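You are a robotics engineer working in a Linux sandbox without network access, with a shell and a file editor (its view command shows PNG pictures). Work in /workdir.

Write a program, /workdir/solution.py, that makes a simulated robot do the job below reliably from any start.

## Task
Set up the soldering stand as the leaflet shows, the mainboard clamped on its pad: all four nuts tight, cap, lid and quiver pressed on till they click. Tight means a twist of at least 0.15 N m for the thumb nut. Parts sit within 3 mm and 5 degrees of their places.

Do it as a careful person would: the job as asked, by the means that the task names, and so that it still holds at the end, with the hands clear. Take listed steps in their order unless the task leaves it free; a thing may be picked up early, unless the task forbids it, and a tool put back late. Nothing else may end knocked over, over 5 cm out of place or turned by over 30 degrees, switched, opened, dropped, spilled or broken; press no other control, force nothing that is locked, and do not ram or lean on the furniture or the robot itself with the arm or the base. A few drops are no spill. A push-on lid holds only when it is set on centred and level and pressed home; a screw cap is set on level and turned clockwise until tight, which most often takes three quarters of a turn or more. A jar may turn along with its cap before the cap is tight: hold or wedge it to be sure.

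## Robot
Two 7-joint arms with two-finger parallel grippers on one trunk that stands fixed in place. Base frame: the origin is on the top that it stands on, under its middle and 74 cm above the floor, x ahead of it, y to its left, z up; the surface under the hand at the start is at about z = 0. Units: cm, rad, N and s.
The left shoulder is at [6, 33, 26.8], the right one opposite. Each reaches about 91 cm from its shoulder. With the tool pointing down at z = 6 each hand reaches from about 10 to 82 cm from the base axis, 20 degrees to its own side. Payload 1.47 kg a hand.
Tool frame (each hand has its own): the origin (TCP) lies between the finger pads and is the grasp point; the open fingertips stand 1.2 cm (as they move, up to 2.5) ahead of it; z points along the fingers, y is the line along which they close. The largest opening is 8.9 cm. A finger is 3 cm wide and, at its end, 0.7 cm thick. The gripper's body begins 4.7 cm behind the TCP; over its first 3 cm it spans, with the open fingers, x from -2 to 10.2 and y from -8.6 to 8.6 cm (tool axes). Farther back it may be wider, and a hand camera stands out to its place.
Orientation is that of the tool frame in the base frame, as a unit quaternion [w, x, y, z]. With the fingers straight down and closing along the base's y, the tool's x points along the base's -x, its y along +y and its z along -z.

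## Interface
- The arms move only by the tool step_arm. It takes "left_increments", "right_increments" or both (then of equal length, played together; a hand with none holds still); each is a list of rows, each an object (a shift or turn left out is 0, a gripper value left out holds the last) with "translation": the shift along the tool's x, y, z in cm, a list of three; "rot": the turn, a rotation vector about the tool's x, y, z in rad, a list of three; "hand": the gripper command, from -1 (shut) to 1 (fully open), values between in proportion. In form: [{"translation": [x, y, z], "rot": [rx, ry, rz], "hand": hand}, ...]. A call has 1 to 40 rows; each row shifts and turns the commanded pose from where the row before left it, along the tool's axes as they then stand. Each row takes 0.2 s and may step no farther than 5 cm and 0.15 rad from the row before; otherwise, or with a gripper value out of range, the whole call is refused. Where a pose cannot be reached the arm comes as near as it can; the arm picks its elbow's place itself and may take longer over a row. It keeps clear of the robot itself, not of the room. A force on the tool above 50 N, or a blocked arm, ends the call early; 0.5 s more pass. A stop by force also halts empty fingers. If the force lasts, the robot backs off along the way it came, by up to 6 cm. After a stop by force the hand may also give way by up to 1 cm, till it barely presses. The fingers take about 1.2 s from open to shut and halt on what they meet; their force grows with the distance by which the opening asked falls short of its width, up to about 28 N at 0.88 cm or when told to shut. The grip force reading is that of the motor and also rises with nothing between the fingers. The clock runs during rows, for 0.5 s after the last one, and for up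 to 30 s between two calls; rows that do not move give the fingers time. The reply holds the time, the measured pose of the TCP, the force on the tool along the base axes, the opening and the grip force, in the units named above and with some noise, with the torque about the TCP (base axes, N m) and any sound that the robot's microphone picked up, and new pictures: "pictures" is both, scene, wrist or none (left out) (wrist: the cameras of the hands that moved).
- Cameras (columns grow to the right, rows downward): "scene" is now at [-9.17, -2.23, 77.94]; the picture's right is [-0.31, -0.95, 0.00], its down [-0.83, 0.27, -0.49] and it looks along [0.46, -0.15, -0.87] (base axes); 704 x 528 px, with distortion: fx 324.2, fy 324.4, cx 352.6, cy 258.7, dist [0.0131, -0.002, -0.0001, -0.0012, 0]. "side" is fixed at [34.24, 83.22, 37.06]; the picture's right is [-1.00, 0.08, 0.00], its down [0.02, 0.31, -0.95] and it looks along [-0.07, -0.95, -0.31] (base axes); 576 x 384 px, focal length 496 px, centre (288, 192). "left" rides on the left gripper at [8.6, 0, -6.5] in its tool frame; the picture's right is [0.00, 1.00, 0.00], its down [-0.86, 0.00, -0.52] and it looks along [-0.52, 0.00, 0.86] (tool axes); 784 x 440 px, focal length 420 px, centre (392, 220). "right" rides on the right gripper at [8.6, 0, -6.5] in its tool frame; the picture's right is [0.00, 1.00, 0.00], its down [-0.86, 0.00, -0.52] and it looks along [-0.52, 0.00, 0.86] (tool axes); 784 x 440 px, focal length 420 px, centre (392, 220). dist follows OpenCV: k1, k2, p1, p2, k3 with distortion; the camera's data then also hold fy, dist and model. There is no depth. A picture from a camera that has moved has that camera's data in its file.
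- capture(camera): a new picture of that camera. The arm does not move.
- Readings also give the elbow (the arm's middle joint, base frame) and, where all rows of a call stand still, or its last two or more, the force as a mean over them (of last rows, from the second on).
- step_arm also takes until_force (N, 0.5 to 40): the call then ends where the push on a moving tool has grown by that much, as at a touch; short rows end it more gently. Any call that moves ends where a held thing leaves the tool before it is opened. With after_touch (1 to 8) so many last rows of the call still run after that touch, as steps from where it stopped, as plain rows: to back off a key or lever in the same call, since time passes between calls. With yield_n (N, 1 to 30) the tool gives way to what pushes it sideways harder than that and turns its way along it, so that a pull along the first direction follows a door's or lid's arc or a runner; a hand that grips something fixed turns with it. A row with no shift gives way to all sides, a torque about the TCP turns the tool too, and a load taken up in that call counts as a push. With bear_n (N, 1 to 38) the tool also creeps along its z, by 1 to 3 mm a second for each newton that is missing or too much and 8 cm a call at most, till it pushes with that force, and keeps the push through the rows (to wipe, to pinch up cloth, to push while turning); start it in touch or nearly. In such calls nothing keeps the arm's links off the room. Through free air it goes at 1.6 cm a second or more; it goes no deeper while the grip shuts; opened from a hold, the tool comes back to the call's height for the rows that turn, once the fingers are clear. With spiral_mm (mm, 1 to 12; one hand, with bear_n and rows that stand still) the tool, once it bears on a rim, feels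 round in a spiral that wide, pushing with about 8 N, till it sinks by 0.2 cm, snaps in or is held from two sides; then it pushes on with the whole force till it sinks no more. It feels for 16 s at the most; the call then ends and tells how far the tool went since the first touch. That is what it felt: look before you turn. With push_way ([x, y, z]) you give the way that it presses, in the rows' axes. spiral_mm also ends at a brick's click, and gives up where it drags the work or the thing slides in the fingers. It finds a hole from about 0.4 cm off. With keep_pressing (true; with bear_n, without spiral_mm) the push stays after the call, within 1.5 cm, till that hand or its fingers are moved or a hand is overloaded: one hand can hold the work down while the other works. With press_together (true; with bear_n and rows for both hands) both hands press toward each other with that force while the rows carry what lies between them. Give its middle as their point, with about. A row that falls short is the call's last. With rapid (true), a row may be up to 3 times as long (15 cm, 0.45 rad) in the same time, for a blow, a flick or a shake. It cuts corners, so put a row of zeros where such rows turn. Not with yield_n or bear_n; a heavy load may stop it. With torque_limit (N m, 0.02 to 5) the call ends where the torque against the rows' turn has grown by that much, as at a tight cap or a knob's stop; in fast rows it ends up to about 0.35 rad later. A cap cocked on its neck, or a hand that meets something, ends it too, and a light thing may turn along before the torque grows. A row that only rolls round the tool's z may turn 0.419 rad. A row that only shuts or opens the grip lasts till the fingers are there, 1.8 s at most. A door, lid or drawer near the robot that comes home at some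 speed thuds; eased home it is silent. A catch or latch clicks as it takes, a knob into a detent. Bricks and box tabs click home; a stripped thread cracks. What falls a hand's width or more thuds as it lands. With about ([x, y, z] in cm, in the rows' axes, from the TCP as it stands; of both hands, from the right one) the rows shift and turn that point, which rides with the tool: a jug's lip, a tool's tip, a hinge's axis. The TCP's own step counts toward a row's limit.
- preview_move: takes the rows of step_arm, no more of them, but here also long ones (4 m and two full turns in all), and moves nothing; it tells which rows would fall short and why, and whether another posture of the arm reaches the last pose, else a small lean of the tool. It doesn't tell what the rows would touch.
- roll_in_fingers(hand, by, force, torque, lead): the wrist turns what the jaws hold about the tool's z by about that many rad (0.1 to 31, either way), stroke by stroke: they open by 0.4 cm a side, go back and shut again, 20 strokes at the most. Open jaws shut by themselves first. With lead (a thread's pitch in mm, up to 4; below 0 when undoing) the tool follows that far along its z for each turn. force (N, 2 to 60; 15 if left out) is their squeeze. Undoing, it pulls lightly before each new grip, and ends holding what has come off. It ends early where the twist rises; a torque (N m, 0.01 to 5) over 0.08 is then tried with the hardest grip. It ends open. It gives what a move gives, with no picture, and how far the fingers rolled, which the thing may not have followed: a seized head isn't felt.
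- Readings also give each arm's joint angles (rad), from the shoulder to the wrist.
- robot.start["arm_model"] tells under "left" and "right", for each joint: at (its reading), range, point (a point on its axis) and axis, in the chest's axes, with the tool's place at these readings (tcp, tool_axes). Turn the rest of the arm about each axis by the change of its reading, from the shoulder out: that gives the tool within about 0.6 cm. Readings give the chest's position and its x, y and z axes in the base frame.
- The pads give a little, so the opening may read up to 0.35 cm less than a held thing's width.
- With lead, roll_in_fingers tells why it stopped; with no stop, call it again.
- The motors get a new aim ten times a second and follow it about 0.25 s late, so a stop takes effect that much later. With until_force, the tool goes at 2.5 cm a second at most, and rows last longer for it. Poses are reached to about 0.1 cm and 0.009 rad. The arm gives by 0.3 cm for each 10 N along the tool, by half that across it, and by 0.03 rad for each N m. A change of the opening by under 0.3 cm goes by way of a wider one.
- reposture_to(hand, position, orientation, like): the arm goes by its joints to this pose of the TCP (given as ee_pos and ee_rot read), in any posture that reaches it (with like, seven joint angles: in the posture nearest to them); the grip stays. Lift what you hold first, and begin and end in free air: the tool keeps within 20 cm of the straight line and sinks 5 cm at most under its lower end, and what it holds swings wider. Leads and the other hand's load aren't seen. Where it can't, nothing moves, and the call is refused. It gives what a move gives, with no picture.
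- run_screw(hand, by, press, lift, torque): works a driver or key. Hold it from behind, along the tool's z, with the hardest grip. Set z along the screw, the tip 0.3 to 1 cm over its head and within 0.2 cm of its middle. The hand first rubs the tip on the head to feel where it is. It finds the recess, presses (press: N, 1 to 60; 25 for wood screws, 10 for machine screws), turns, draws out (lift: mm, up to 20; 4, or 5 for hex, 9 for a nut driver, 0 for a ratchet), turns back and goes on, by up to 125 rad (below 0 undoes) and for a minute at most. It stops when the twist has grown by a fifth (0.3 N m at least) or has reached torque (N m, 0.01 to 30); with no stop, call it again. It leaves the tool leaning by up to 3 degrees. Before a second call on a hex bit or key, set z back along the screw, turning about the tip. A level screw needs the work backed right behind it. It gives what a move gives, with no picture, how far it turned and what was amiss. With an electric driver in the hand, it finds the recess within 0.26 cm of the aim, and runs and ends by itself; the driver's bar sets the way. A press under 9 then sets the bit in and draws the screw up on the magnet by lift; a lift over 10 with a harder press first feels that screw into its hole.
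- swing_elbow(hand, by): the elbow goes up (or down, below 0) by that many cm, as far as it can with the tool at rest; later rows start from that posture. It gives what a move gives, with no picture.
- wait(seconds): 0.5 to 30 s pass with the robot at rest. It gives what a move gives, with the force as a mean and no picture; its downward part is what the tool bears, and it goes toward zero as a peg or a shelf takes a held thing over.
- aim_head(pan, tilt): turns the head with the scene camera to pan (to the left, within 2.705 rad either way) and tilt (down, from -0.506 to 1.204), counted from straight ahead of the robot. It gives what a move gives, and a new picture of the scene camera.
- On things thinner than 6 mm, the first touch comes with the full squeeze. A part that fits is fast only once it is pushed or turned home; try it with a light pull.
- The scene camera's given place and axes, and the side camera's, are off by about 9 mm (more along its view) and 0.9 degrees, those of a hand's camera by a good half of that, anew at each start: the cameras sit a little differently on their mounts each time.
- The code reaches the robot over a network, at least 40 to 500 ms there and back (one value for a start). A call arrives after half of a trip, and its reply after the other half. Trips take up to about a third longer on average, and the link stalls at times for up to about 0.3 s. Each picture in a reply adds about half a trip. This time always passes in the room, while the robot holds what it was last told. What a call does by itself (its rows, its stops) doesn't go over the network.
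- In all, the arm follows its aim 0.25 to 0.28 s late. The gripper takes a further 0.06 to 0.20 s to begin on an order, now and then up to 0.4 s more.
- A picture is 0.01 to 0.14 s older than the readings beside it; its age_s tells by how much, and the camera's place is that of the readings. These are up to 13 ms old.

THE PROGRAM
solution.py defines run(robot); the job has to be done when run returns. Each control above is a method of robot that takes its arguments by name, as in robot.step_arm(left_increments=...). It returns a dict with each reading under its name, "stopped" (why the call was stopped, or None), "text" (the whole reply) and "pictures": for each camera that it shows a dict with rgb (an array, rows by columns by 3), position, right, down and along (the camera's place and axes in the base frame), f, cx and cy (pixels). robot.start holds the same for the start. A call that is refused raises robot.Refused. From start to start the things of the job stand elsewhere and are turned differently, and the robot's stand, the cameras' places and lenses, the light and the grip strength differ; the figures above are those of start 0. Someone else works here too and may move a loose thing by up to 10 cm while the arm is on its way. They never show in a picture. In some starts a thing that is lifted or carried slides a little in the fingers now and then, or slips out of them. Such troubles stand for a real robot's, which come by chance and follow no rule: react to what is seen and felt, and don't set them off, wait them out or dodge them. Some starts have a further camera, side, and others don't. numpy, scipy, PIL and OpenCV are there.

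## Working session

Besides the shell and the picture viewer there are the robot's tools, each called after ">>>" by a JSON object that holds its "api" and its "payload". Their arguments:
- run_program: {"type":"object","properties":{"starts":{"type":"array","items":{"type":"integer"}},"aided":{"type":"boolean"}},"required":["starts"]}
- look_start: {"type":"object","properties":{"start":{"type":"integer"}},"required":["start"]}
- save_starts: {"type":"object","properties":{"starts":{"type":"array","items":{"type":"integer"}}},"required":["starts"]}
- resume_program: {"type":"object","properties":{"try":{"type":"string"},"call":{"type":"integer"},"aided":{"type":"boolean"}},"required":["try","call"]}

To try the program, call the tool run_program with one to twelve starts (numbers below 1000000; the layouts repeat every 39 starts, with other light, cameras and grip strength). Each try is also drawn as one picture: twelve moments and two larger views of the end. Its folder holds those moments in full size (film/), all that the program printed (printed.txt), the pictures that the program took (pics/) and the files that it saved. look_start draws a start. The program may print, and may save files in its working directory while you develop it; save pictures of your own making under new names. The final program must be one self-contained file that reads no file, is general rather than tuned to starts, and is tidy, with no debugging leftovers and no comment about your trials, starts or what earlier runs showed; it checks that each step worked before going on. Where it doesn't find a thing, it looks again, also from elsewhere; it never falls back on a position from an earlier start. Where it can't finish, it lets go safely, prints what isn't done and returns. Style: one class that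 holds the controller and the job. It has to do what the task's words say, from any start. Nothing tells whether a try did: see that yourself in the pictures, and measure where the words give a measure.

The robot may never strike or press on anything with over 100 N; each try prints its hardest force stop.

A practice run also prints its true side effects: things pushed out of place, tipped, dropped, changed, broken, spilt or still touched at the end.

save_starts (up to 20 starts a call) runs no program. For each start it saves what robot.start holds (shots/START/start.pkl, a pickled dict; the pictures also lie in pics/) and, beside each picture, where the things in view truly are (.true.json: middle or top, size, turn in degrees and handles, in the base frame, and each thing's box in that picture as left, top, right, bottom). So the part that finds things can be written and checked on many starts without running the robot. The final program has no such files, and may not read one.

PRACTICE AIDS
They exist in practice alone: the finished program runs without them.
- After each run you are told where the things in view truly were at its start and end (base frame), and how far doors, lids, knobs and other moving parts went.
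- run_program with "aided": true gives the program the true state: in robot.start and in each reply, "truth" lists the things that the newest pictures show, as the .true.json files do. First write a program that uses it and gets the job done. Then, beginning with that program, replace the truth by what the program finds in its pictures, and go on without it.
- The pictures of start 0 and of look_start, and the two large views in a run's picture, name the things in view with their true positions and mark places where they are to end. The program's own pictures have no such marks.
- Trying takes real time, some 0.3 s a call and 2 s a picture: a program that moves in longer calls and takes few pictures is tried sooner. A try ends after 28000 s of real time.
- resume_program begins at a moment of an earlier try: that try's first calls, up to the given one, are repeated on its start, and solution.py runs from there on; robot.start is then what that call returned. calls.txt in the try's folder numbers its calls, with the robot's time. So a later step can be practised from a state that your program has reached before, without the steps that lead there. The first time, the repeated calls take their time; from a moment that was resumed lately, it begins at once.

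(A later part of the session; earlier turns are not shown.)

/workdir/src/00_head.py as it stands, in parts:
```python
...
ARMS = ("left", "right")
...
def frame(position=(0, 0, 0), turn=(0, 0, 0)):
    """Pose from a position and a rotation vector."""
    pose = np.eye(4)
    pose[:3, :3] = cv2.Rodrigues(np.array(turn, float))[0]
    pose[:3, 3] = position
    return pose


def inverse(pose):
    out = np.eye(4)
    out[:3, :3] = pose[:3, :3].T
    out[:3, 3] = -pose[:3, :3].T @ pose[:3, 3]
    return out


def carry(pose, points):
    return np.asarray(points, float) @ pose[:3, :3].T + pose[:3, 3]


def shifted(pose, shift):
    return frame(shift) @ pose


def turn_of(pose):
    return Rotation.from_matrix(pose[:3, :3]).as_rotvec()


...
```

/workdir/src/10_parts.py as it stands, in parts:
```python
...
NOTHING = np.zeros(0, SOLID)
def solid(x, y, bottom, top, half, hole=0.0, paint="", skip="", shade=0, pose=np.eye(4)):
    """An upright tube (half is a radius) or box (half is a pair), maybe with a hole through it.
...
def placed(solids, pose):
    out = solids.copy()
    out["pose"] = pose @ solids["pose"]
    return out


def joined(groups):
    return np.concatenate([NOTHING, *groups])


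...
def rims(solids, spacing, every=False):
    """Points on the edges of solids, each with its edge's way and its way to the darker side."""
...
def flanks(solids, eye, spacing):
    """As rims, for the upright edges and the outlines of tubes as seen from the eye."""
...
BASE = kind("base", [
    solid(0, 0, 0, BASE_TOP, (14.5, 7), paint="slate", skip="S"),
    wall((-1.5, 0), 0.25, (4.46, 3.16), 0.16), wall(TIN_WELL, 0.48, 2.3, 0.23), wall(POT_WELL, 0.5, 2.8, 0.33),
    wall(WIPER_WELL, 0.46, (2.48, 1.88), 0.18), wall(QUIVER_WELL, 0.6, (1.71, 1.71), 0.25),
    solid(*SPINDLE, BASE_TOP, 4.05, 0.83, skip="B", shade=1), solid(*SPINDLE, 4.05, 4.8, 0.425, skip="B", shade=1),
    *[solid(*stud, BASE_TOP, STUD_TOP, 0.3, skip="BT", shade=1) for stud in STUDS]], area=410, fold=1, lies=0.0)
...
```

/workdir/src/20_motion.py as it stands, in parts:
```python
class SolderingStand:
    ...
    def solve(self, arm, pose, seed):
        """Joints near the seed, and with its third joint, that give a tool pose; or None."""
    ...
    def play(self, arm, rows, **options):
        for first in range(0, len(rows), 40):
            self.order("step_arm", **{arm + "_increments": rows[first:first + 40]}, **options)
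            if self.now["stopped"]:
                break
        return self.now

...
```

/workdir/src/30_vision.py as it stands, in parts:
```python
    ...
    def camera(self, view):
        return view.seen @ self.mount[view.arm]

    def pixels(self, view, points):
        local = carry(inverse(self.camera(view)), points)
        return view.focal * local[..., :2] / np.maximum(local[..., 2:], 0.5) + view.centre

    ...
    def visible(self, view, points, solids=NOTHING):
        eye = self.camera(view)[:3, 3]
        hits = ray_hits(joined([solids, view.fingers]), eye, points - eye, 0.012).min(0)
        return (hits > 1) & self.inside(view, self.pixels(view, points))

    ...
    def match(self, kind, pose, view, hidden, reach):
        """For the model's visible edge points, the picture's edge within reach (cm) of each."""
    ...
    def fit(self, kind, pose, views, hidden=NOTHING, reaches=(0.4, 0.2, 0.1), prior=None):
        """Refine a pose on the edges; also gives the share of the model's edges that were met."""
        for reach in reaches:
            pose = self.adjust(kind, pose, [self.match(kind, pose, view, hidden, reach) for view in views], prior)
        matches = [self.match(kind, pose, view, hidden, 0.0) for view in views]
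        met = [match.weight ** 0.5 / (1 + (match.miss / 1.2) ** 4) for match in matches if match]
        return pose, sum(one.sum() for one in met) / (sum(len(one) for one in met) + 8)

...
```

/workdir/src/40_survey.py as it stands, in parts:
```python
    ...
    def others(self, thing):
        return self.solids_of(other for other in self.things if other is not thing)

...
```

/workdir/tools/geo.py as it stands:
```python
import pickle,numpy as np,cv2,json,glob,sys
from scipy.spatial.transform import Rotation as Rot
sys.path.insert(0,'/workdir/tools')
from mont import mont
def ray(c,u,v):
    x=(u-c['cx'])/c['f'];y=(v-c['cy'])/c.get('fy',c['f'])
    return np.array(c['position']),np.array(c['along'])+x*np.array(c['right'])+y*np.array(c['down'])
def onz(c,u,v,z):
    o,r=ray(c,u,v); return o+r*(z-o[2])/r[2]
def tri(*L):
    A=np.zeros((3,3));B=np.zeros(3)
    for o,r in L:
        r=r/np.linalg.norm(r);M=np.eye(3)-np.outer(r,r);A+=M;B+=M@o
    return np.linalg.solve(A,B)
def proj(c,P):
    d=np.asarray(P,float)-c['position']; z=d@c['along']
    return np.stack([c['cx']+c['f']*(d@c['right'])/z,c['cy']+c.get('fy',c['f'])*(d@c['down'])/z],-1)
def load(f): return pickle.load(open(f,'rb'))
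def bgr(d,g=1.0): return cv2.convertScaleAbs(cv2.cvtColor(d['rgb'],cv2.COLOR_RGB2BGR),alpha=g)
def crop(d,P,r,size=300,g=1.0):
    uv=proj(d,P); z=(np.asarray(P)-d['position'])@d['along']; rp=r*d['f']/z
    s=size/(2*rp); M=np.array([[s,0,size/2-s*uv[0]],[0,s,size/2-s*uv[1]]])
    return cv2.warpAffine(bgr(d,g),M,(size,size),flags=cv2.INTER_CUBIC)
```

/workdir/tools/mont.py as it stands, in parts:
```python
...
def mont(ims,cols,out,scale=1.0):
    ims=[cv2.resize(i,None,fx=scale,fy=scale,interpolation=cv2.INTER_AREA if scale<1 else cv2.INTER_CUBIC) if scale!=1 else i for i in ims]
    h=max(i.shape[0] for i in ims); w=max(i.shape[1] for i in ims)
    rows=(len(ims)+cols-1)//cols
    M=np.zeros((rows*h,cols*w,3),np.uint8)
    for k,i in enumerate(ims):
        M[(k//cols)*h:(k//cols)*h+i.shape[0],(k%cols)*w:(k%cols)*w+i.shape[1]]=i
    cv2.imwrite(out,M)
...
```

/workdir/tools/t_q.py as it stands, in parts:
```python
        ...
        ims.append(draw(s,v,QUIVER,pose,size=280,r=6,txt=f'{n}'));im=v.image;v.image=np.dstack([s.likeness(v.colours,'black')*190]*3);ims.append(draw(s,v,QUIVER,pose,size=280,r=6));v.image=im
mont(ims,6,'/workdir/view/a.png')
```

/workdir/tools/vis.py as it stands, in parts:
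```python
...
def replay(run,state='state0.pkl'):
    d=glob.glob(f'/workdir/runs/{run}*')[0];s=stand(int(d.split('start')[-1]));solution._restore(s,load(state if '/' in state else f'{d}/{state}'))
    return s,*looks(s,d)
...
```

>>> {"api": "run_program", "payload": {"starts": [1]}}

```text
start 1: the program ran to its end; ended at 704 s after 338 calls; force stops 0; side effects: none; picture: runs/010_start1/film.png
truly, at the start (base frame, cm): soldering stand base middle [33.3, -2.0, 2.4], turned -90.0 degrees; small heat pad middle [27.6, 42.9, 0.5], turned 148.0 degrees; customer mainboard middle [27.6, 20.7, 1.5], turned -90.0 degrees; black spacer middle [47.3, 2.3, 0.5], turned 14.0 degrees; black spacer middle [50.7, -1.2, 0.5], turned 64.0 degrees; black spacer middle [13.9, 7.4, 0.5], turned -171.0 degrees; black spacer middle [19.1, 30.7, 0.5], turned -11.0 degrees; clamp bar middle [44.2, 25.5, 1.6], turned 0.0 degrees; clamp bar middle [48.8, 25.5, 1.6], turned 0.0 degrees; large solder reel middle [47.7, -13.4, 1.4], turned -116.0 degrees; sealed rosin tin middle [12.2, -23.4, 0.9], turned -112.0 degrees; brass wool pot middle [22.9, -22.7, 1.9], turned -76.0 degrees; tip wiper middle [57.5, -31.8, 0.7], turned 56.0 degrees; cordless iron middle [36.7, -37.3, 2.1], turned -90.0 degrees; thumb nut middle [33.4, 19.6, 1.2], turned -60.0 degrees; thumb nut middle [27.9, 31.5, 1.2], turned 161.0 degrees
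truly, at the end (base frame, cm): soldering stand base middle [33.3, -2.0, 2.4], turned -90.0 degrees; small heat pad middle [33.3, -0.5, 1.5], turned 89.0 degrees; customer mainboard middle [33.2, -0.5, 2.0], turned -87.0 degrees; black spacer middle [37.3, 2.2, 1.5], turned 66.0 degrees; black spacer middle [29.3, 2.2, 2.6], turned 22.0 degrees; black spacer middle [29.4, 2.3, 1.5], turned 137.0 degrees; black spacer middle [29.3, -3.4, 1.5], turned 12.0 degrees; clamp bar middle [44.2, 25.5, 1.6], turned 0.0 degrees; clamp bar middle [48.7, 25.6, 1.6], turned 0.0 degrees; large solder reel middle [47.7, -13.4, 1.4], turned -116.0 degrees; sealed rosin tin middle [12.2, -23.4, 0.9], turned -112.0 degrees; brass wool pot middle [22.9, -22.7, 1.9], turned -76.0 degrees; tip wiper middle [57.5, -31.8, 0.7], turned 56.0 degrees; cordless iron middle [36.7, -37.3, 2.1], turned -90.0 degrees; thumb nut middle [33.4, 19.6, 1.2], turned -60.0 degrees; thumb nut middle [25.5, 33.8, 1.2], turned 41.0 degrees
```

```bash
cd /workdir; sed -n '/=====/,$p' runs/010_start1/printed.txt | cut -c1-170 | head -150
```

```text
77.4 #41 ===== 0 pad
108.2 #47 locate pad [27.69 42.83  0.07] 1 0.88
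108.2 #47 plan pad left direct 0.1 [0.  0.  2.3] 0
114.8 #51 follow pad [-0.048 -0.008  0.   ] -0.0019 0.87
122.1 #54 hold pad [0.075 0.021 1.943] change [-0.039  0.021 -0.   ] [-0.     0.003  0.   ] 0.57
131.4 #59 hold pad [0.075 0.031 1.937] change [ 0.     0.01  -0.006] [ 0.     0.002 -0.001] 0.62
131.4 #59 follow base [ 0.041 -0.016  0.   ] 0.0012 0.46
132.7 #60 hold pad [0.082 0.039 1.93 ] change [ 0.006  0.008 -0.007] [0.    0.001 0.   ] 0.69
132.7 #60 follow base [0.014 0.036 0.   ] 0.0017 0.41
149.6 #66 locate pad [33.26 -0.6   0.72] 3 -0.07
171.3 #82     pad [32.4 33.4  0.5] 2 0.95
184.3 #86 locate pad [32.31 33.47  0.48] 5 0.84
184.3 #86 plan pad left detour 2.09 [-1.1   0.    2.55] 0
190.3 #89 follow pad [0.031 0.003 0.   ] 0.0004 0.73
197.6 #92 hold pad [-1.43   0.001  2.444] change [-0.123  0.    -0.   ] [-0.     0.002  0.006] 0.39
214.8 #100 locate pad [32.54 33.76  0.51] 3 0.82
214.8 #100 plan pad left direct 2.69 [-0.7   0.    2.55] 0
220.8 #104 follow pad [ 0.071 -0.089 -0.   ] -0.0072 0.7
228.4 #107 hold pad [-0.707  0.025  2.075] change [0.074 0.024 0.   ] [-0.001 -0.002  0.009] 0.53
236.3 #111 hold pad [-0.71   0.039  2.079] change [-0.004  0.014  0.004] [-0.001 -0.002  0.005] 0.6
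236.3 #111 follow base [0.011 0.035 0.   ] -0.0018 0.48
237.5 #112 hold pad [-0.716  0.043  2.08 ] change [-0.006  0.005  0.002] [-0.001 -0.001 -0.   ] 0.64
237.5 #112 follow base [-0.005  0.015  0.   ] 0.0014 0.45
238.7 #113 hold pad [-0.722  0.059  2.083] change [-0.006  0.015  0.002] [-0.001 -0.002 -0.003] 0.55
238.7 #113 over [-0.062 -0.05   0.589]
240.2 #114 lowered [ 0.028 -0.07   0.469] stopped in row 3 (left hand): the force on the tool changed by as much as was asked; the commanded pose now lies on the row's li
248.7 #115 spiral [-0.062 -0.06   0.099] stopped in row 3 (left hand): it sank and bears again, or is held from two sides; the commanded pose is now the measured one
249.6 #116 hold pad [-0.731  0.061  2.084] change [-0.009  0.002  0.001] [-0.001  0.002 -0.007] 0.63
249.6 #116 seated at [0.056 0.022 0.104]
252.5 #118 follow pad [0.009 0.023 0.   ] -0.011 0.81
252.5 #118 ===== 1 mainboard
269.6 #125 locate mainboard [27.61 20.67  1.48] 1 0.67
269.6 #125 plan mainboard left direct 1.38 [-0.68  0.    2.2 ] 10
278.6 #130 follow mainboard [0.041 0.011 0.   ] 0.0028 0.63
285.7 #133 hold mainboard [-0.856 -0.011  2.379] change [-0.058 -0.011  0.   ] [ 0.001 -0.005 -0.007] 0.41
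292.2 #137 hold mainboard [-0.854 -0.015  2.382] change [ 0.001 -0.004  0.002] [ 0.001  0.004 -0.013] 0.41
292.2 #137 follow base [ 0.043 -0.033  0.   ] -0.0041 0.58
293.6 #138 hold mainboard [-0.863 -0.012  2.377] change [-0.008  0.002 -0.005] [ 0.    -0.004 -0.014] 0.37
293.6 #138 follow base [-0.041  0.006  0.   ] 0.0028 0.58
294.6 #139 hold mainboard [-0.876 -0.01   2.371] change [-0.013  0.002 -0.006] [ 0.    -0.003  0.001] 0.32
294.6 #139 over [-0.028 -0.09   0.616]
296.6 #140 lowered [-0.078 -0.04   0.116] stopped in row 6 (left hand): the force on the tool changed by as much as was asked; the commanded pose now lies on the row's li
297.5 #141 hold mainboard [-0.859 -0.014  2.375] change [ 0.003 -0.002 -0.002] [ 0.    -0.007  0.001] 0.41
297.5 #141 seated at [ 0.054 -0.094  0.13 ]
300.6 #143 follow mainboard [-0.064 -0.085  0.   ] 0.0205 0.6
300.6 #143 ===== 2 spacer
318.7 #151 locate spacer [13.89  7.33  0.11] 1 0.84
318.7 #151 plan spacer right direct 0.87 [0.7  0.   2.82] 0
326.4 #155 follow spacer [ 0.001 -0.048 -0.   ] -0.2807 0.74
333.2 #158 hold spacer [0.526 0.001 2.274] change [-0.088  0.002 -0.   ] [-0.    -0.001  0.   ] 0.52
339.7 #162 hold spacer [0.523 0.003 2.272] change [-0.004  0.002 -0.002] [ 0.    -0.003  0.   ] 0.64
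339.7 #162 follow base [-0.085  0.039  0.   ] -0.0008 0.42
357.1 #170 locate spacer [50.77 -1.2   0.11] 1 0.84
357.1 #170 plan spacer right direct 1.78 [-0.21  0.    3.08] 20
366.0 #174 follow spacer [-0.063 -0.041 -0.   ] 0.0161 0.75
373.0 #177 hold spacer [-0.033  0.002  2.518] change [-0.022  0.002 -0.   ] [0.    0.001 0.   ] 0.46
379.9 #181 hold spacer [-0.039 -0.     2.518] change [-0.006 -0.002 -0.   ] [ 0. -0.  0.] 0.57
379.9 #181 follow base [-0.097  0.016  0.   ] -0.0018 0.52
381.2 #182 hold spacer [-0.04  -0.001  2.519] change [-0.001 -0.     0.001] [0.    0.001 0.   ] 0.56
381.2 #182 follow base [0.038 0.011 0.   ] 0.0004 0.52
382.4 #183 hold spacer [-0.039 -0.001  2.52 ] change [ 0.002 -0.     0.001] [0.    0.001 0.   ] 0.55
382.4 #183 over [-0.033 -0.046  2.687]
384.2 #184 lowered [-0.133  0.014  2.197] stopped in row 5 (right hand): the force on the tool changed by as much as was asked; the commanded pose now lies on the row's l
392.6 #185 spiral [ 0.007 -0.096  0.987] stopped in row 3 (right hand): it sank and bears again, or is held from two sides; the commanded pose is now the measured one
393.5 #186 hold spacer [-0.092  0.004  2.505] change [-0.053  0.005 -0.015] [-0.     0.004 -0.   ] 0.41
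393.5 #186 seated at [ 0.079 -0.012  0.981]
396.5 #188 follow spacer [ 0.04  -0.019  0.   ] 0.368 0.48
396.5 #188 ===== 3 spacer
412.1 #196 locate spacer [19.15 30.64  0.06] 2 0.79
412.1 #196 plan spacer left direct 1.74 [0.21 0.   3.08] 20
430.6 #203 follow spacer [-0.038 -0.046  0.   ] -0.173 0.83
437.4 #206 hold spacer [-0.045  0.016  2.599] change [-0.088  0.017 -0.   ] [ 0.    -0.002 -0.001] 0.63
445.7 #211 hold spacer [-0.044  0.022  2.597] change [ 0.001  0.006 -0.002] [ 0.    -0.002 -0.001] 0.68
445.7 #211 follow base [-0.06  -0.087  0.   ] 0.007 0.45
447.1 #212 hold spacer [-0.043  0.025  2.595] change [ 0.     0.003 -0.002] [ 0.    -0.002 -0.001] 0.68
447.1 #212 follow base [-0.003 -0.022  0.   ] 0.0009 0.4
460.9 #219 locate spacer [47.42  2.23  0.08] 0 0.87
460.9 #219 plan spacer left direct 1.68 [-0.7   0.    2.82] 0
469.1 #223 follow spacer [-0.084  0.061  0.   ] -0.1731 0.83
476.5 #226 hold spacer [-0.712  0.023  2.476] change [-0.06   0.023 -0.   ] [ 0.    -0.002  0.   ] 0.49
483.3 #230 hold spacer [-0.702  0.035  2.478] change [0.01  0.012 0.002] [ 0.    -0.001  0.   ] 0.66
483.3 #230 follow base [ 0.058 -0.027  0.   ] -0.0067 0.51
484.5 #231 hold spacer [-0.7    0.039  2.477] change [ 0.003  0.003 -0.001] [ 0. -0.  0.] 0.64
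484.5 #231 follow base [ 0.002 -0.028  0.   ] 0.0011 0.48
485.7 #232 hold spacer [-0.698  0.037  2.476] change [ 0.001 -0.002 -0.001] [0. 0. 0.] 0.63
485.7 #232 over [-0.025  0.116  2.555]
488.6 #233 lowered [-0.035 -0.014  1.545] stopped in row 11 (left hand): the force on the tool changed by as much as was asked; the commanded pose now lies on the row's l
507.1 #234 spiral [ 0.045  0.046 -0.245] None
508.2 #235 hold spacer [-0.695  0.04   2.477] change [0.003 0.003 0.001] [0. 0. 0.] 0.21
508.2 #235 seated at [-0.01   0.032 -0.191]
512.0 #237 follow spacer [-0.013  0.014  0.   ] 0.1268 0.78
512.0 #237 ===== 4 spacer
528.4 #243 locate spacer [29.5   2.22  1.64] 89 0.24
528.4 #243     spacer [46.2 11.7  0.1] 2 0.82
528.4 #243     spacer [48.9 22.8  0.5] 6 0.33
528.4 #243     spacer [43.4 22.4  0.9] 87 0.3
528.4 #243     spacer [41.5  5.8  0.7] 101 0.26
528.4 #243     spacer [11.2 11.4  0.9] 84 0.21
528.4 #243     spacer [16. -8.  1.] 86 0.02
543.3 #250 locate spacer [46.21 11.56  0.11] 1 0.85
543.3 #250 plan spacer left direct 0.84 [0.7  0.   2.82] 0
551.2 #254 follow spacer [-0.057  0.015  0.   ] 0.2189 0.79
558.2 #257 hold spacer [0.615 0.016 2.412] change [-0.115  0.016 -0.   ] [ 0.    -0.001  0.   ] 0.55
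564.6 #261 hold spacer [0.618 0.033 2.41 ] change [ 0.003  0.018 -0.002] [ 0.    -0.001  0.   ] 0.62
564.6 #261 follow base [0.097 0.038 0.   ] -0.008 0.52
565.8 #262 hold spacer [0.619 0.04  2.408] change [ 0.001  0.006 -0.003] [ 0. -0.  0.] 0.62
565.8 #262 follow base [ 0.03  -0.014  0.   ] -0.0005 0.54
567.0 #263 hold spacer [0.621 0.042 2.405] change [ 0.002  0.003 -0.003] [ 0.    -0.001  0.   ] 0.63
567.0 #263 over [-0.125 -0.037  2.548]
568.8 #264 lowered [-0.125 -0.147  2.318] stopped in row 5 (left hand): the force on the tool changed by as much as was asked; the commanded pose now lies on the row's li
573.5 #265 spiral [-0.175 -0.017 -0.062] stopped in row 3 (left hand): it sank and bears again, or is held from two sides; the commanded pose is now the measured one
574.4 #266 hold spacer [0.612 0.039 2.401] change [-0.01  -0.003 -0.004] [-0.     0.001 -0.   ] 0.29
574.4 #266 seated at [ 0.063 -0.152 -0.059]
577.2 #268 follow spacer [-0.095 -0.048  0.   ] -0.022 0.79
577.2 #268 ===== 5 spacer
589.2 #274 locate spacer [37.72  2.53  1.13] 104 0.36
589.2 #274     spacer [36.5 16.4  1.1] 103 0.19
589.2 #274     spacer [28.4 16.2  0.3] 10 0.19
612.7 #290     spacer [ 14.6 -24.8   1.2] 96 0.34
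612.7 #290     spacer [41.5  2.2  1. ] 98 0.34
612.7 #290     spacer [ 12.2 -34.4   1.3] 104 0.31
612.7 #290     spacer [13.5 32.6  0.9] 86 0.29
612.7 #290     spacer [11.  12.2 -0. ] 14 0.24
612.7 #290     spacer [12.7 35.8  0.3] 5 0.22
612.7 #290     spacer [40.4 -5.9  0.9] 85 0.22
612.7 #290     spacer [16.  -6.9  1.1] 91 -0.03
645.3 #309     spacer [13.9 -9.8  0.6] 88 0.35
645.3 #309     spacer [11.5 33.2  1.6] 103 0.33
645.3 #309     spacer [ 11.7 -34.2   1. ] 77 0.32
645.3 #309     spacer [ 13.9 -24.4   1.3] 96 0.32
645.3 #309     spacer [12.1 30.6  1.2] 88 0.3
645.3 #309     spacer [16.2 -7.7  0.8] 99 0.26
645.3 #309     spacer [10.7 12.2  0.5] 104 0.25
672.2 #325     spacer [44.7 26.5  1.1] 86 0.47
672.2 #325     spacer [46.1 24.3  1.4] 91 0.36
672.2 #325     spacer [ 14.2 -24.6   0.5] 6 0.35
672.2 #325     spacer [ 41.5 -12.5   0.7] 87 0.33
672.2 #325     spacer [12.7 33.9  0.9] 86 0.3
672.2 #325     spacer [41.2  3.3  0.8] 82 0.3
672.2 #325     spacer [ 13.3 -34.9   1. ] 100 0.25
672.2 #325     spacer [40.  -1.3  1. ] 93 0.16
672.2 #325     spacer [40. -0.  1.] 92 0.16
672.2 #325     spacer [16.6 -6.8  0.8] 7 0.14
672.2 #325     spacer [11.5 12.6  0.8] 97 0.11
672.2 #325     spacer [ 39.8 -10.7   1. ] 92 0.04
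686.5 #329 locate spacer [45.17 26.38  0.33] 10 0.46
686.5 #329     spacer [45.8 24.6  0.8] 98 0.51
686.5 #329     spacer [41.5  7.6  1.1] 82 0.47
686.5 #329     spacer [45.1 26.4  0.5] 16 0.45
686.5 #329     spacer [45.2 28.8  0.4] 7 0.44
```

```bash
cd /workdir && R=runs/010_start1; grep -E '^#(5[0-9]|60|11[3-8]|14[0-3]|18[3-7]|23[2-6]|26[3-6]) ' $R/log.txt | sed -e 's/step_arm //' -e 's/play<//' | cut -c1-620
```

```text
#50 t113.5 l n3 _dev_order<move<travel {'pictures': 'none'} -> [27.45, 42.97, 6.87] F[-0.3, 0.1, 0.7] w8.87 g0.1 | None | left joints allow a turn about the tool's z of: [2.967, -4.538]
#51 t114.8 l n1 _dev_order<grip<take {'pictures': 'wrist'} -> [27.47, 42.96, 6.87] F[-0.8, -0.4, 0.3] w7.21 g0.1 | None | left joints allow a turn about the tool's z of: [2.967, -4.538]
#52 t116.8 l n6 _dev_order<move<take {'until_force': 4.0} -> [27.81, 42.68, 3.88] F[0.0, -0.5, 0.0] w7.21 g0.1 | None | left joints allow a turn about the tool's z of: [2.967, -4.363]
#53 t120.3 l n14 _dev_order<move<lower {'until_force': 3.0} -> [27.58, 42.86, 2.3] F[-0.6, 0.5, -0.9] w7.21 g0.0 | None | left joints allow a turn about the tool's z of: [2.967, -4.363]
#54 t122.1 l n1 _dev_order<grip<take {'pictures': 'wrist'} -> [27.57, 42.87, 2.32] F[1.2, -0.4, 0.1] w5.81 g20.9 | None | left joints allow a turn about the tool's z of: [2.967, -4.363]
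#55 t124.0 l n6 _dev_order<move<take {} -> [27.61, 42.9, 6.9] F[0.8, 0.3, -0.4] w5.81 g20.7 | None | left joints allow a turn about the tool's z of: [2.967, -4.538]
#56 t125.4 l n3 _dev_order<move<rise {} -> [27.45, 43.06, 13.79] F[-0.4, -0.1, -0.3] w5.81 g20.9 | None | left joints allow a turn about the tool's z of: [3.142, -5.061]
#57 t127.8 reposture_to l n0 _dev_order<swing<swing<<genexpr> {} -> [37.68, 30.07, 21.92] F[0.0, 0.3, -1.2] w5.81 g20.3 | None | 
#58 t129.4 reposture_to l n0 _dev_order<swing<swing<<genexpr> {} -> [33.39, -0.42, 13.96] F[-0.5, -0.1, 0.1] w5.81 g20.3 | None | 
#59 t131.4 l n3 _dev_order<move<travel {'pictures': 'wrist'} -> [33.45, -0.52, 5.14] F[0.0, 0.2, -0.4] w5.81 g21.3 | None | left joints allow a turn about the tool's z of: [2.443, -4.538]
#60 t132.7 l n2 _dev_order<move<line_up {'pictures': 'wrist'} -> [33.39, -0.43, 4.39] F[-0.3, 0.0, -1.2] w5.81 g20.9 | None | left joints allow a turn about the tool's z of: [2.443, -4.538]
#113 t238.7 l n2 _dev_order<move<line_up {'pictures': 'wrist'} -> [33.39, -1.26, 4.06] F[-0.3, 0.5, -0.9] w5.8 g20.8 | None | left joints allow a turn about the tool's z of: [3.142, -4.363]
#114 t240.2 l n8 _dev_order<move<lower {'until_force': 3.0} -> [33.45, -1.3, 3.92] F[-1.3, 0.5, 0.5] w5.8 g20.4 | stopped in row 3 (left hand): the force on the tool changed by as much as was asked; the commanded pose now lies on the row's line, as far along as the tool got | left joints allow a turn about the tool's z of: [3.142, -4.363] / stopped in row 3 (left hand): the force on the tool changed by as much as was asked; the commanded pose now lies on the row's line, as far along as the tool got
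#115 t248.7 l n3 _dev_order<fit_in<fill {'bear_n': 8.0, 'spiral_mm': 4.0, 'push_way': [0.0014454056725962951, 0.004268484055602173, 0.9999898453715959]} -> [33.36, -1.29, 3.55] F[-0.3, -0.3, 0.4] w5.8 g19.9 | stopped in row 3 (left hand): it sank and bears again, or is held from two sides; the commanded pose is now the measured one | left joints allow a turn about the tool's z of: [3.142, -4.538] / the left tool went since the first touch: [-0.11, -0.01, -0.32] / stopped in row 3 (left hand): it sank and bears again, or is held from two sides; the commanded pose is now the measured one
#116 t249.6 l n1 _dev_order<look<_dev_look {'pictures': 'wrist'} -> [33.36, -1.29, 3.55] F[0.4, -1.1, 0.6] w5.8 g21.1 | None | left joints allow a turn about the tool's z of: [3.142, -4.538]
#117 t250.8 l n1 _dev_order<grip<let_go {} -> [33.37, -1.29, 3.56] F[-0.2, -0.3, 0.4] w6.62 g0.0 | None | left joints allow a turn about the tool's z of: [3.142, -4.538]
#118 t252.5 l n5 _dev_order<move<let_go {'pictures': 'wrist'} -> [33.32, -1.37, 8.05] F[0.2, -0.2, 0.8] w6.62 g0.0 | None | left joints allow a turn about the tool's z of: [2.443, -3.665]
#140 t296.6 l n8 _dev_order<move<lower {'until_force': 3.0} -> [33.28, -0.99, 4.44] F[0.2, 0.0, 0.4] w4.22 g20.8 | stopped in row 6 (left hand): the force on the tool changed by as much as was asked; the commanded pose now lies on the row's line, as far along as the tool got | left joints allow a turn about the tool's z of: [3.142, -4.712] / stopped in row 6 (left hand): the force on the tool changed by as much as was asked; the commanded pose now lies on the row's line, as far along as the tool got
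#141 t297.5 l n1 _dev_order<look<_dev_look {'pictures': 'wrist'} -> [33.28, -1.0, 4.44] F[0.0, 0.5, 0.0] w4.22 g20.7 | None | left joints allow a turn about the tool's z of: [3.142, -4.712]
#142 t298.9 l n1 _dev_order<grip<let_go {} -> [33.26, -1.0, 4.45] F[0.4, 1.3, -0.2] w5.08 g0.0 | None | left joints allow a turn about the tool's z of: [3.142, -4.712]
#143 t300.6 l n5 _dev_order<move<let_go {'pictures': 'wrist'} -> [33.33, -0.82, 9.01] F[-0.3, -0.3, 0.5] w5.08 g0.1 | None | left joints allow a turn about the tool's z of: [2.094, -4.014]
#183 t382.4 r n2 _dev_order<move<line_up {'pictures': 'wrist'} -> [28.53, 2.27, 6.6] F[0.3, 0.5, 0.4] w1.33 g20.8 | None | right joints allow a turn about the tool's z of: [1.222, -4.712]
#184 t384.2 r n25 _dev_order<move<lower {'until_force': 3.0} -> [28.39, 2.31, 6.11] F[-0.6, 1.1, -0.1] w1.33 g20.8 | stopped in row 5 (right hand): the force on the tool changed by as much as was asked; the commanded pose now lies on the row's line, as far along as the tool got | right joints allow a turn about the tool's z of: [1.222, -4.712] / stopped in row 5 (right hand): the force on the tool changed by as much as was asked; the commanded pose now lies on the row's line, as far along as the tool got
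#185 t392.6 r n3 _dev_order<fit_in<fill {'bear_n': 8.0, 'spiral_mm': 4.0, 'push_way': [-0.33526026991428354, -0.0012191394190874919, 0.9421247609080656]} -> [28.53, 2.2, 4.9] F[0.2, 1.2, 0.7] w1.32 g20.6 | stopped in row 3 (right hand): it sank and bears again, or is held from two sides; the commanded pose is now the measured one | right joints allow a turn about the tool's z of: [1.222, -4.887] / the right tool went since the first touch: [0.03, -0.13, -0.04] / stopped in row 3 (right hand): it sank and bears again, or is held from two sides; the commanded pose is now the measured one
#186 t393.5 r n1 _dev_order<look<_dev_look {'pictures': 'wrist'} -> [28.53, 2.2, 4.9] F[-1.2, 1.1, 0.0] w1.32 g21.0 | None | right joints allow a turn about the tool's z of: [1.222, -4.887]
#187 t394.9 r n1 _dev_order<grip<let_go {} -> [28.54, 2.18, 4.88] F[-0.2, 0.9, -0.4] w2.24 g0.1 | None | right joints allow a turn about the tool's z of: [1.222, -4.887]
#232 t485.7 l n2 _dev_order<move<line_up {'pictures': 'wrist'} -> [37.97, 2.3, 6.59] F[-0.8, 0.1, 0.2] w1.33 g20.5 | None | left joints allow a turn about the tool's z of: [4.538, -2.443]
#233 t488.6 l n24 _dev_order<move<lower {'until_force': 3.0} -> [37.99, 2.18, 5.55] F[0.3, 1.5, -0.1] w1.33 g20.6 | stopped in row 11 (left hand): the force on the tool changed by as much as was asked; the commanded pose now lies on the row's line, as far along as the tool got | left joints allow a turn about the tool's z of: [4.538, -2.443] / stopped in row 11 (left hand): the force on the tool changed by as much as was asked; the commanded pose now lies on the row's line, as far along as the tool got
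#234 t507.1 l n3 _dev_order<fit_in<fill {'bear_n': 8.0, 'spiral_mm': 4.0, 'push_way': [-0.004267666854309159, 0.004140661989455199, 0.9999823208126782]} -> [38.07, 2.24, 3.76] F[0.2, -1.4, 4.4] w1.3 g21.4 | None | left joints allow a turn about the tool's z of: [4.538, -2.443] / the left tool went since the first touch: [0.07, 0.03, -0.22]
#235 t508.2 l n1 _dev_order<look<_dev_look {'pictures': 'wrist'} -> [38.07, 2.24, 3.76] F[1.7, -0.6, 3.5] w1.3 g20.7 | None | left joints allow a turn about the tool's z of: [4.538, -2.443]
#236 t510.3 l n1 _dev_order<grip<let_go {} -> [38.09, 2.22, 3.8] F[-0.2, 0.2, 0.1] w2.25 g0.1 | None | left joints allow a turn about the tool's z of: [4.538, -2.443]
#263 t567.0 l n2 _dev_order<move<line_up {'pictures': 'wrist'} -> [28.72, -3.41, 6.48] F[-0.5, 0.8, 0.1] w1.35 g20.9 | None | left joints allow a turn about the tool's z of: [4.712, -1.92]
#264 t568.8 l n24 _dev_order<move<lower {'until_force': 3.0} -> [28.7, -3.51, 6.25] F[0.1, 0.2, 0.3] w1.35 g21.1 | stopped in row 5 (left hand): the force on the tool changed by as much as was asked; the commanded pose now lies on the row's line, as far along as the tool got | left joints allow a turn about the tool's z of: [4.712, -1.92] / stopped in row 5 (left hand): the force on the tool changed by as much as was asked; the commanded pose now lies on the row's line, as far along as the tool got
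#265 t573.5 l n3 _dev_order<fit_in<fill {'bear_n': 8.0, 'spiral_mm': 4.0, 'push_way': [-0.00041419870142773854, -0.0038189104032826183, 0.999992622154168]} -> [28.65, -3.38, 3.87] F[0.7, 0.0, 0.8] w1.35 g20.5 | stopped in row 3 (left hand): it sank and bears again, or is held from two sides; the commanded pose is now the measured one | left joints allow a turn about the tool's z of: [4.887, -2.094] / the left tool went since the first touch: [-0.07, 0.16, -2.34] / stopped in row 3 (left hand): it sank and bears again, or is held from two sides; the commanded pose is now the measured one
#266 t574.4 l n1 _dev_order<look<_dev_look {'pictures': 'wrist'} -> [28.66, -3.41, 3.87] F[-0.8, 1.0, -0.3] w1.35 g20.5 | None | left joints allow a turn about the tool's z of: [4.887, -2.094]
```

View /workdir/runs/010_start1/film.png

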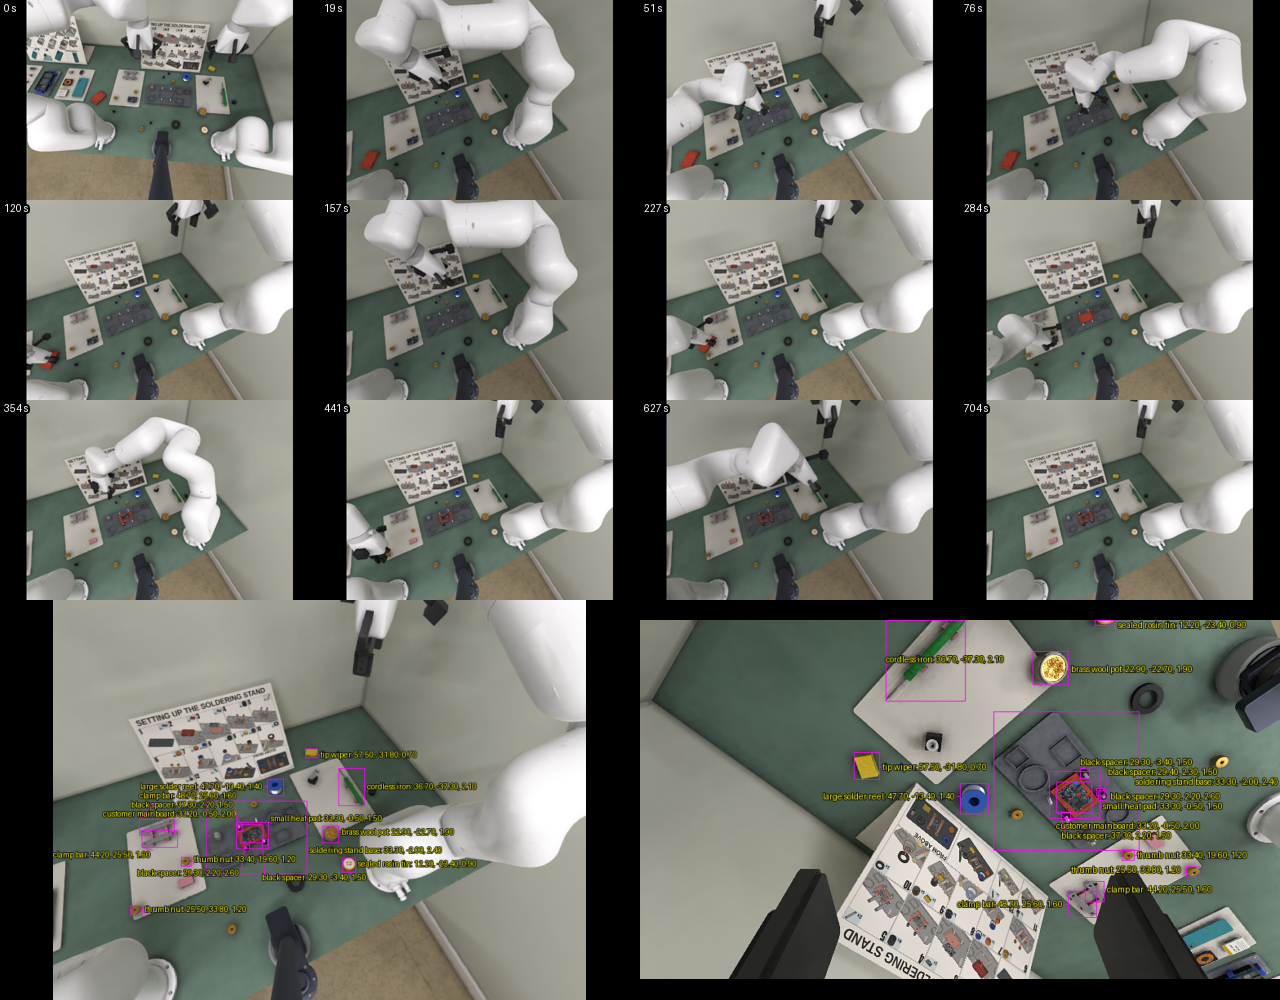

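```bash
cd /workdir && cat >> tools/vis.py <<'E'
def overlay(s,v,items,g=1.5):
    im=cv2.convertScaleAbs(v.image[...,::-1],alpha=g)
    for kind,pose,hidden in items:
        m=s.match(kind,pose,v,hidden,0.)
        if m:
            for p,q in zip(s.pixels(v,carry(pose,m.points)),m.weight**.5/(1+(m.miss/1.2)**4)): cv2.circle(im,(int(p[0]*8),int(p[1]*8)),9,(0,255,0) if q>.5 else (0,0,255),-1,cv2.LINE_AA,3)
    return im
E
cat > /tmp/t.py <<'E'
import sys; sys.path.insert(0,'tools')
from vis import *
s,L,view=replay('010','state2.pkl');s.note=lambda *a:None
ims=[]
for c in (60,162,232,139):
    v=view([l['call'] for l in L].index(c));hid=s.others(s.base) if c>100 else NOTHING
    pose,met=s.fit(BASE,s.base.pose,[v],hid,(.3,.2,.1),(s.base.pose,np.eye(4),np.array([0,0,1e6,1e7,1e7,0])));print(met,pose[:3,3])
    ims.append(overlay(s,v,[(BASE,pose,hid)]))
mont(ims,2,'view/a.png')
E
python3 /tmp/t.py
```

```text
0.2634325604914912 [33.38 -2.02  0.  ]
0.42964549621450054 [33.31 -1.99  0.  ]
0.4604025591700737 [33.33 -2.09  0.  ]
0.514897904608159 [33.4  -2.03  0.  ]
```

View /workdir/view/a.png

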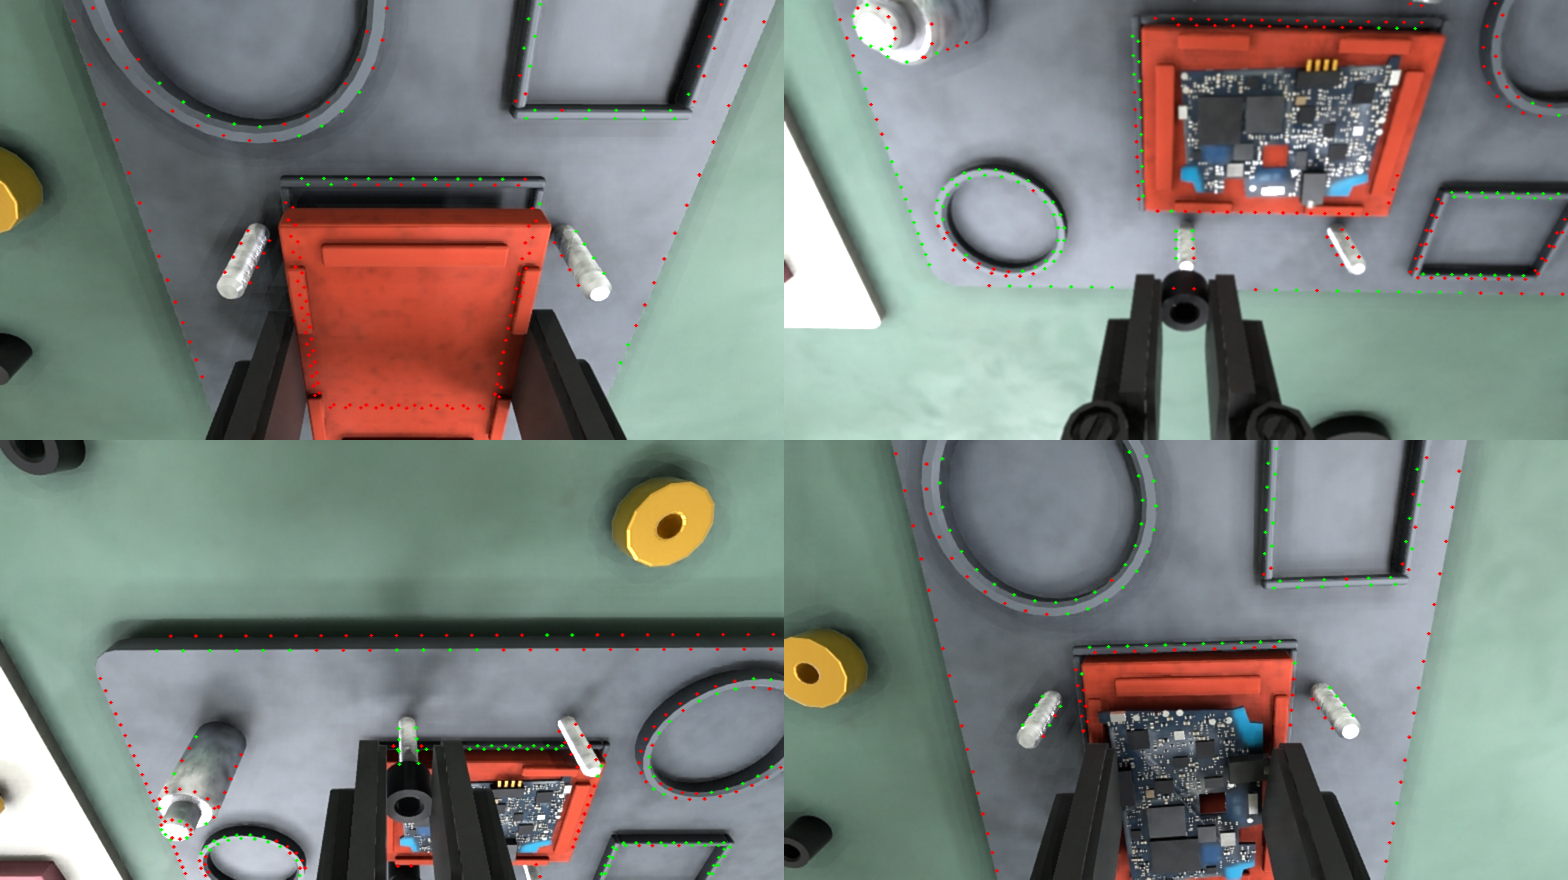

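```bash
cd /workdir && cat > tools/bundle.py <<'E'
from vis import *
def edges_of(s,solids,spacing,pose,view):
    eye=s.camera(view)[:3,3]
    return np.concatenate([rims(solids,spacing),flanks(solids,carry(inverse(pose),eye),spacing)])
def bundle(s,build,P,items,poses,spacing=.3,reaches=(.15,.1,.07,.06),mounts=False,posew=None,pw=300,fixed=()):
    """items: (view,hidden,pose index, carrier) ; pose world = carrier@poses[i]"""
    P=dict(P);P0=dict(P);names=[n for n in P if n not in fixed];n=len(names);poses=[p.copy() for p in poses];pose0=[p.copy() for p in poses];N=n+12+6*len(poses)
    for reach in reaches:
        H=np.zeros((N,N));g=np.zeros(N);res=[]
        sol=build(SimpleNamespace(**P));alts=[build(SimpleNamespace(**dict(P,**{k:P[k]+1e-5}))) for k in names];R0=rims(sol,spacing);RA=[rims(a,spacing) for a in alts]
        hull=rims(sol,.5,every=True)[:,0];mid=(hull.min(0)+hull.max(0))/2
        k=SimpleNamespace(solids=sol,rims=R0,spacing=spacing,middle=mid)
        for v,hid,i in items:
            pose=poses[i];m=s.match(k,pose,v,hid,reach)
            if not m: continue
            eye=carry(inverse(pose),s.camera(v)[:3,3]);E=np.concatenate([R0,flanks(sol,eye,spacing)])[:,0]
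            idx=np.abs(m.points[:,None]-E[None]).sum(2).argmin(1)
            D=[]
            for a,ra in zip(alts,RA):
                e=np.concatenate([ra,flanks(a,eye,spacing)])[:,0];D.append((e[idx]-E[idx])/1e-5 if len(e)==len(E) else E[idx]*0)
            D=np.array(D).reshape(n,len(idx),3)
            cam=s.camera(v);pts=carry(pose,m.points);loc=carry(inverse(cam),pts);miss=((s.pixels(v,pts)-m.found)*m.normal).sum(1)
            rate=np.c_[m.normal,-(m.normal*loc[:,:2]).sum(1)/loc[:,2]]*v.focal/loc[:,2:];w=rate@cam[:3,:3].T
            J=np.zeros((len(miss),N));J[:,:n]=np.einsum('kij,ij->ik',D,w@pose[:3,:3])
            if mounts: o=n+6*ARMS.index(v.arm);J[:,o:o+6]=np.c_[-rate,-np.cross(loc,rate)]
            o=n+12+6*i;J[:,o:o+6]=np.c_[w,np.cross(pts-pose[:3,3],w)]
            t=m.weight**2/(1+(miss/max(.6,m.span/4))**2);H+=J.T@(J*t[:,None]);g-=J.T@(miss*t);res.append(np.abs(miss[m.weight>.5]))
        H[range(n),range(n)]+=pw;g[:n]+=pw*np.array([P0[k]-P[k] for k in names]);H[range(n,n+12),range(n,n+12)]+=1
        for i,p in enumerate(poses):
            W=np.array(posew[i] if np.ndim(posew)==2 else posew if posew is not None else [0]*6)+1.;o=n+12+6*i
            H[range(o,o+6),range(o,o+6)]+=W;g[o:o+6]+=W*np.r_[pose0[i][:3,3]-p[:3,3],turn_of(pose0[i]@inverse(p))]
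        x=np.linalg.solve(H,g)
        for k_,d in zip(names,x): P[k_]+=d
        if mounts:
            for j,a in enumerate(ARMS): s.mount[a]=s.mount[a]@frame(x[n+6*j:n+6*j+3],x[n+6*j+3:n+6*j+6])
        for i,p in enumerate(poses): o=n+12+6*i;poses[i]=frame(p[:3,3]+x[o:o+3],x[o+3:o+6])@shifted(p,-p[:3,3])
        print('median px',np.median(np.concatenate(res)).round(2),end='; ')
    print('\n'+' '.join(f'{k}={P[k]:.3f}' for k in names))
    return P,poses
def K(build,P,spacing=.2):
    sol=build(SimpleNamespace(**P));hull=rims(sol,.5,every=True)[:,0];mid=(hull.min(0)+hull.max(0))/2
    return SimpleNamespace(solids=sol,rims=rims(sol,spacing),spacing=spacing,middle=mid,size=np.linalg.norm(hull-mid,axis=1).max(),hull=hull)
E
cat > /tmp/t.py <<'E'
import sys; sys.path.insert(0,'tools')
from bundle import *
np.set_printoptions(precision=4)
s,L,view=replay('010','state2.pkl');s.note=lambda *a:None
items=[]
for i,l in enumerate(L):
    if l['call']>330: break
    v=view(i)
    if s.visible(v,carry(s.base.pose,BASE.hull[::5])).mean()<.25 or s.camera(v)[2,3]>34: continue
    hid=s.others(s.base) if l['call']>58 else NOTHING
    if l['caller']!='<listcomp>' and l['width']<6: hid=joined([hid,placed(solid(0,0,0,3,(4.5,l['width']/2)),v.tool)]) if l['width']>3 else hid
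    items.append((v,hid,0))
print(len(items))
def build(p):
    w=lambda x,y,h,half,hole: solid(x,y,p.top,p.top+h,half,hole,'slate','BbS',1)
    return joined([solid(0,0,0,p.top,(p.bx,p.by),skip='S'),w(p.fx,p.fy,p.fh,(p.fa,p.fb),(p.fa-p.ft,p.fb-p.ft)),w(p.tx,p.ty,p.th,p.tr,p.ti),w(p.px,p.py,p.ph,p.pr,p.pi),
      w(p.wx,p.wy,p.wh,(p.wa,p.wb),(p.wa-p.wt,p.wb-p.wt)),w(p.qx,p.qy,p.qh,(p.qa,p.qa),(p.qi,p.qi)),solid(p.sx,p.sy,1,p.s1,p.sr,skip='B',shade=1),solid(p.sx,p.sy,p.s1,p.s2,p.sr2,skip='B',shade=1),
      *[solid(p.ux+a*p.ua,p.uy+b*p.ub,1,p.uz,p.ur,skip='B',shade=1) for a in (-1,1) for b in (-1,1)]])
P=dict(top=1,bx=14.5,by=7,fx=-1.5,fy=0,fh=.25,fa=4.46,fb=3.16,ft=.16,tx=-11,ty=-3.8,th=.48,tr=2.3,ti=2.07,px=6.8,py=3.4,ph=.5,pr=2.8,pi=2.47,wx=7,wy=-4,wh=.46,wa=2.48,wb=1.88,wt=.18,qx=12.2,qy=3,qh=.6,qa=1.71,qi=1.46,sx=-11.04,sy=3.25,s1=4.05,sr=.83,s2=4.8,sr2=.425,ux=-1.5,uy=0,ua=2.8,ub=4,uz=3.25,ur=.3)
print({a:(s.mount[a][:3,3],turn_of(s.mount[a])) for a in ARMS})
P,poses=bundle(s,build,P,items,[s.base.pose],mounts=True,fixed=('top',),spacing=.35)
print(poses[0][:3,3],turn_of(poses[0]),{a:(s.mount[a][:3,3],turn_of(s.mount[a])) for a in ARMS})
import pickle;pickle.dump((P,poses,s.mount),open('/tmp/b.pkl','wb'))
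for v,h,_ in items:
    if v.log['call'] in (59,60,162,232,139,181,211,262,143):
        k=K(build,P,.35);p,met=s.fit(k,poses[0],[v],h,(.1,.07),(poses[0],np.eye(4),np.array([0,0,1,1e7,1e7,0])));print(v.log['call'],v.arm,(p-poses[0])[:3,3].round(3),round(met,2))
E
python3 /tmp/t.py
```

```text
51
{'left': (array([-0.4606, -0.5843,  0.2554]), array([-0.0039,  0.0032, -0.0004])), 'right': (array([-0.2169,  0.0124, -0.4651]), array([-0.004 , -0.0027, -0.0064]))}
median px 0.94; median px 0.59; median px 0.53; median px 0.51; 
bx=14.485 by=6.998 fx=-1.504 fy=-0.005 fh=0.250 fa=4.454 fb=3.151 ft=0.150 tx=-10.995 ty=-3.808 th=0.499 tr=2.296 ti=2.067 px=6.793 py=3.404 ph=0.502 pr=2.801 pi=2.455 wx=6.991 wy=-4.009 wh=0.467 wa=2.460 wb=1.868 wt=0.165 qx=12.191 qy=2.989 qh=0.564 qa=1.703 qi=1.467 sx=-11.039 sy=3.243 s1=3.990 sr=0.834 s2=4.699 sr2=0.428 ux=-1.482 uy=0.005 ua=2.800 ub=4.001 uz=3.188 ur=0.296
[33.3897 -2.047   0.0678] [ 0.0004 -0.0023 -1.5718] {'left': (array([-0.4478, -0.5818,  0.2824]), array([-0.0037,  0.0025,  0.0022])), 'right': (array([-0.1714, -0.0604, -0.4206]), array([-0.0065, -0.0043, -0.0059]))}
59 left [-0.008 -0.006  0.009] 0.73
60 left [0.009 0.002 0.017] 0.69
139 left [ 0.017  0.013 -0.014] 0.75
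143 left [ 0.03   0.01  -0.005] 0.92
162 right [-0.001  0.01   0.01 ] 0.66
181 right [-0.036 -0.     0.007] 0.66
211 left [ 0.006 -0.004  0.016] 0.67
232 left [ 0.018 -0.006 -0.001] 0.64
262 left [ 0.031 -0.037  0.018] 0.59
```

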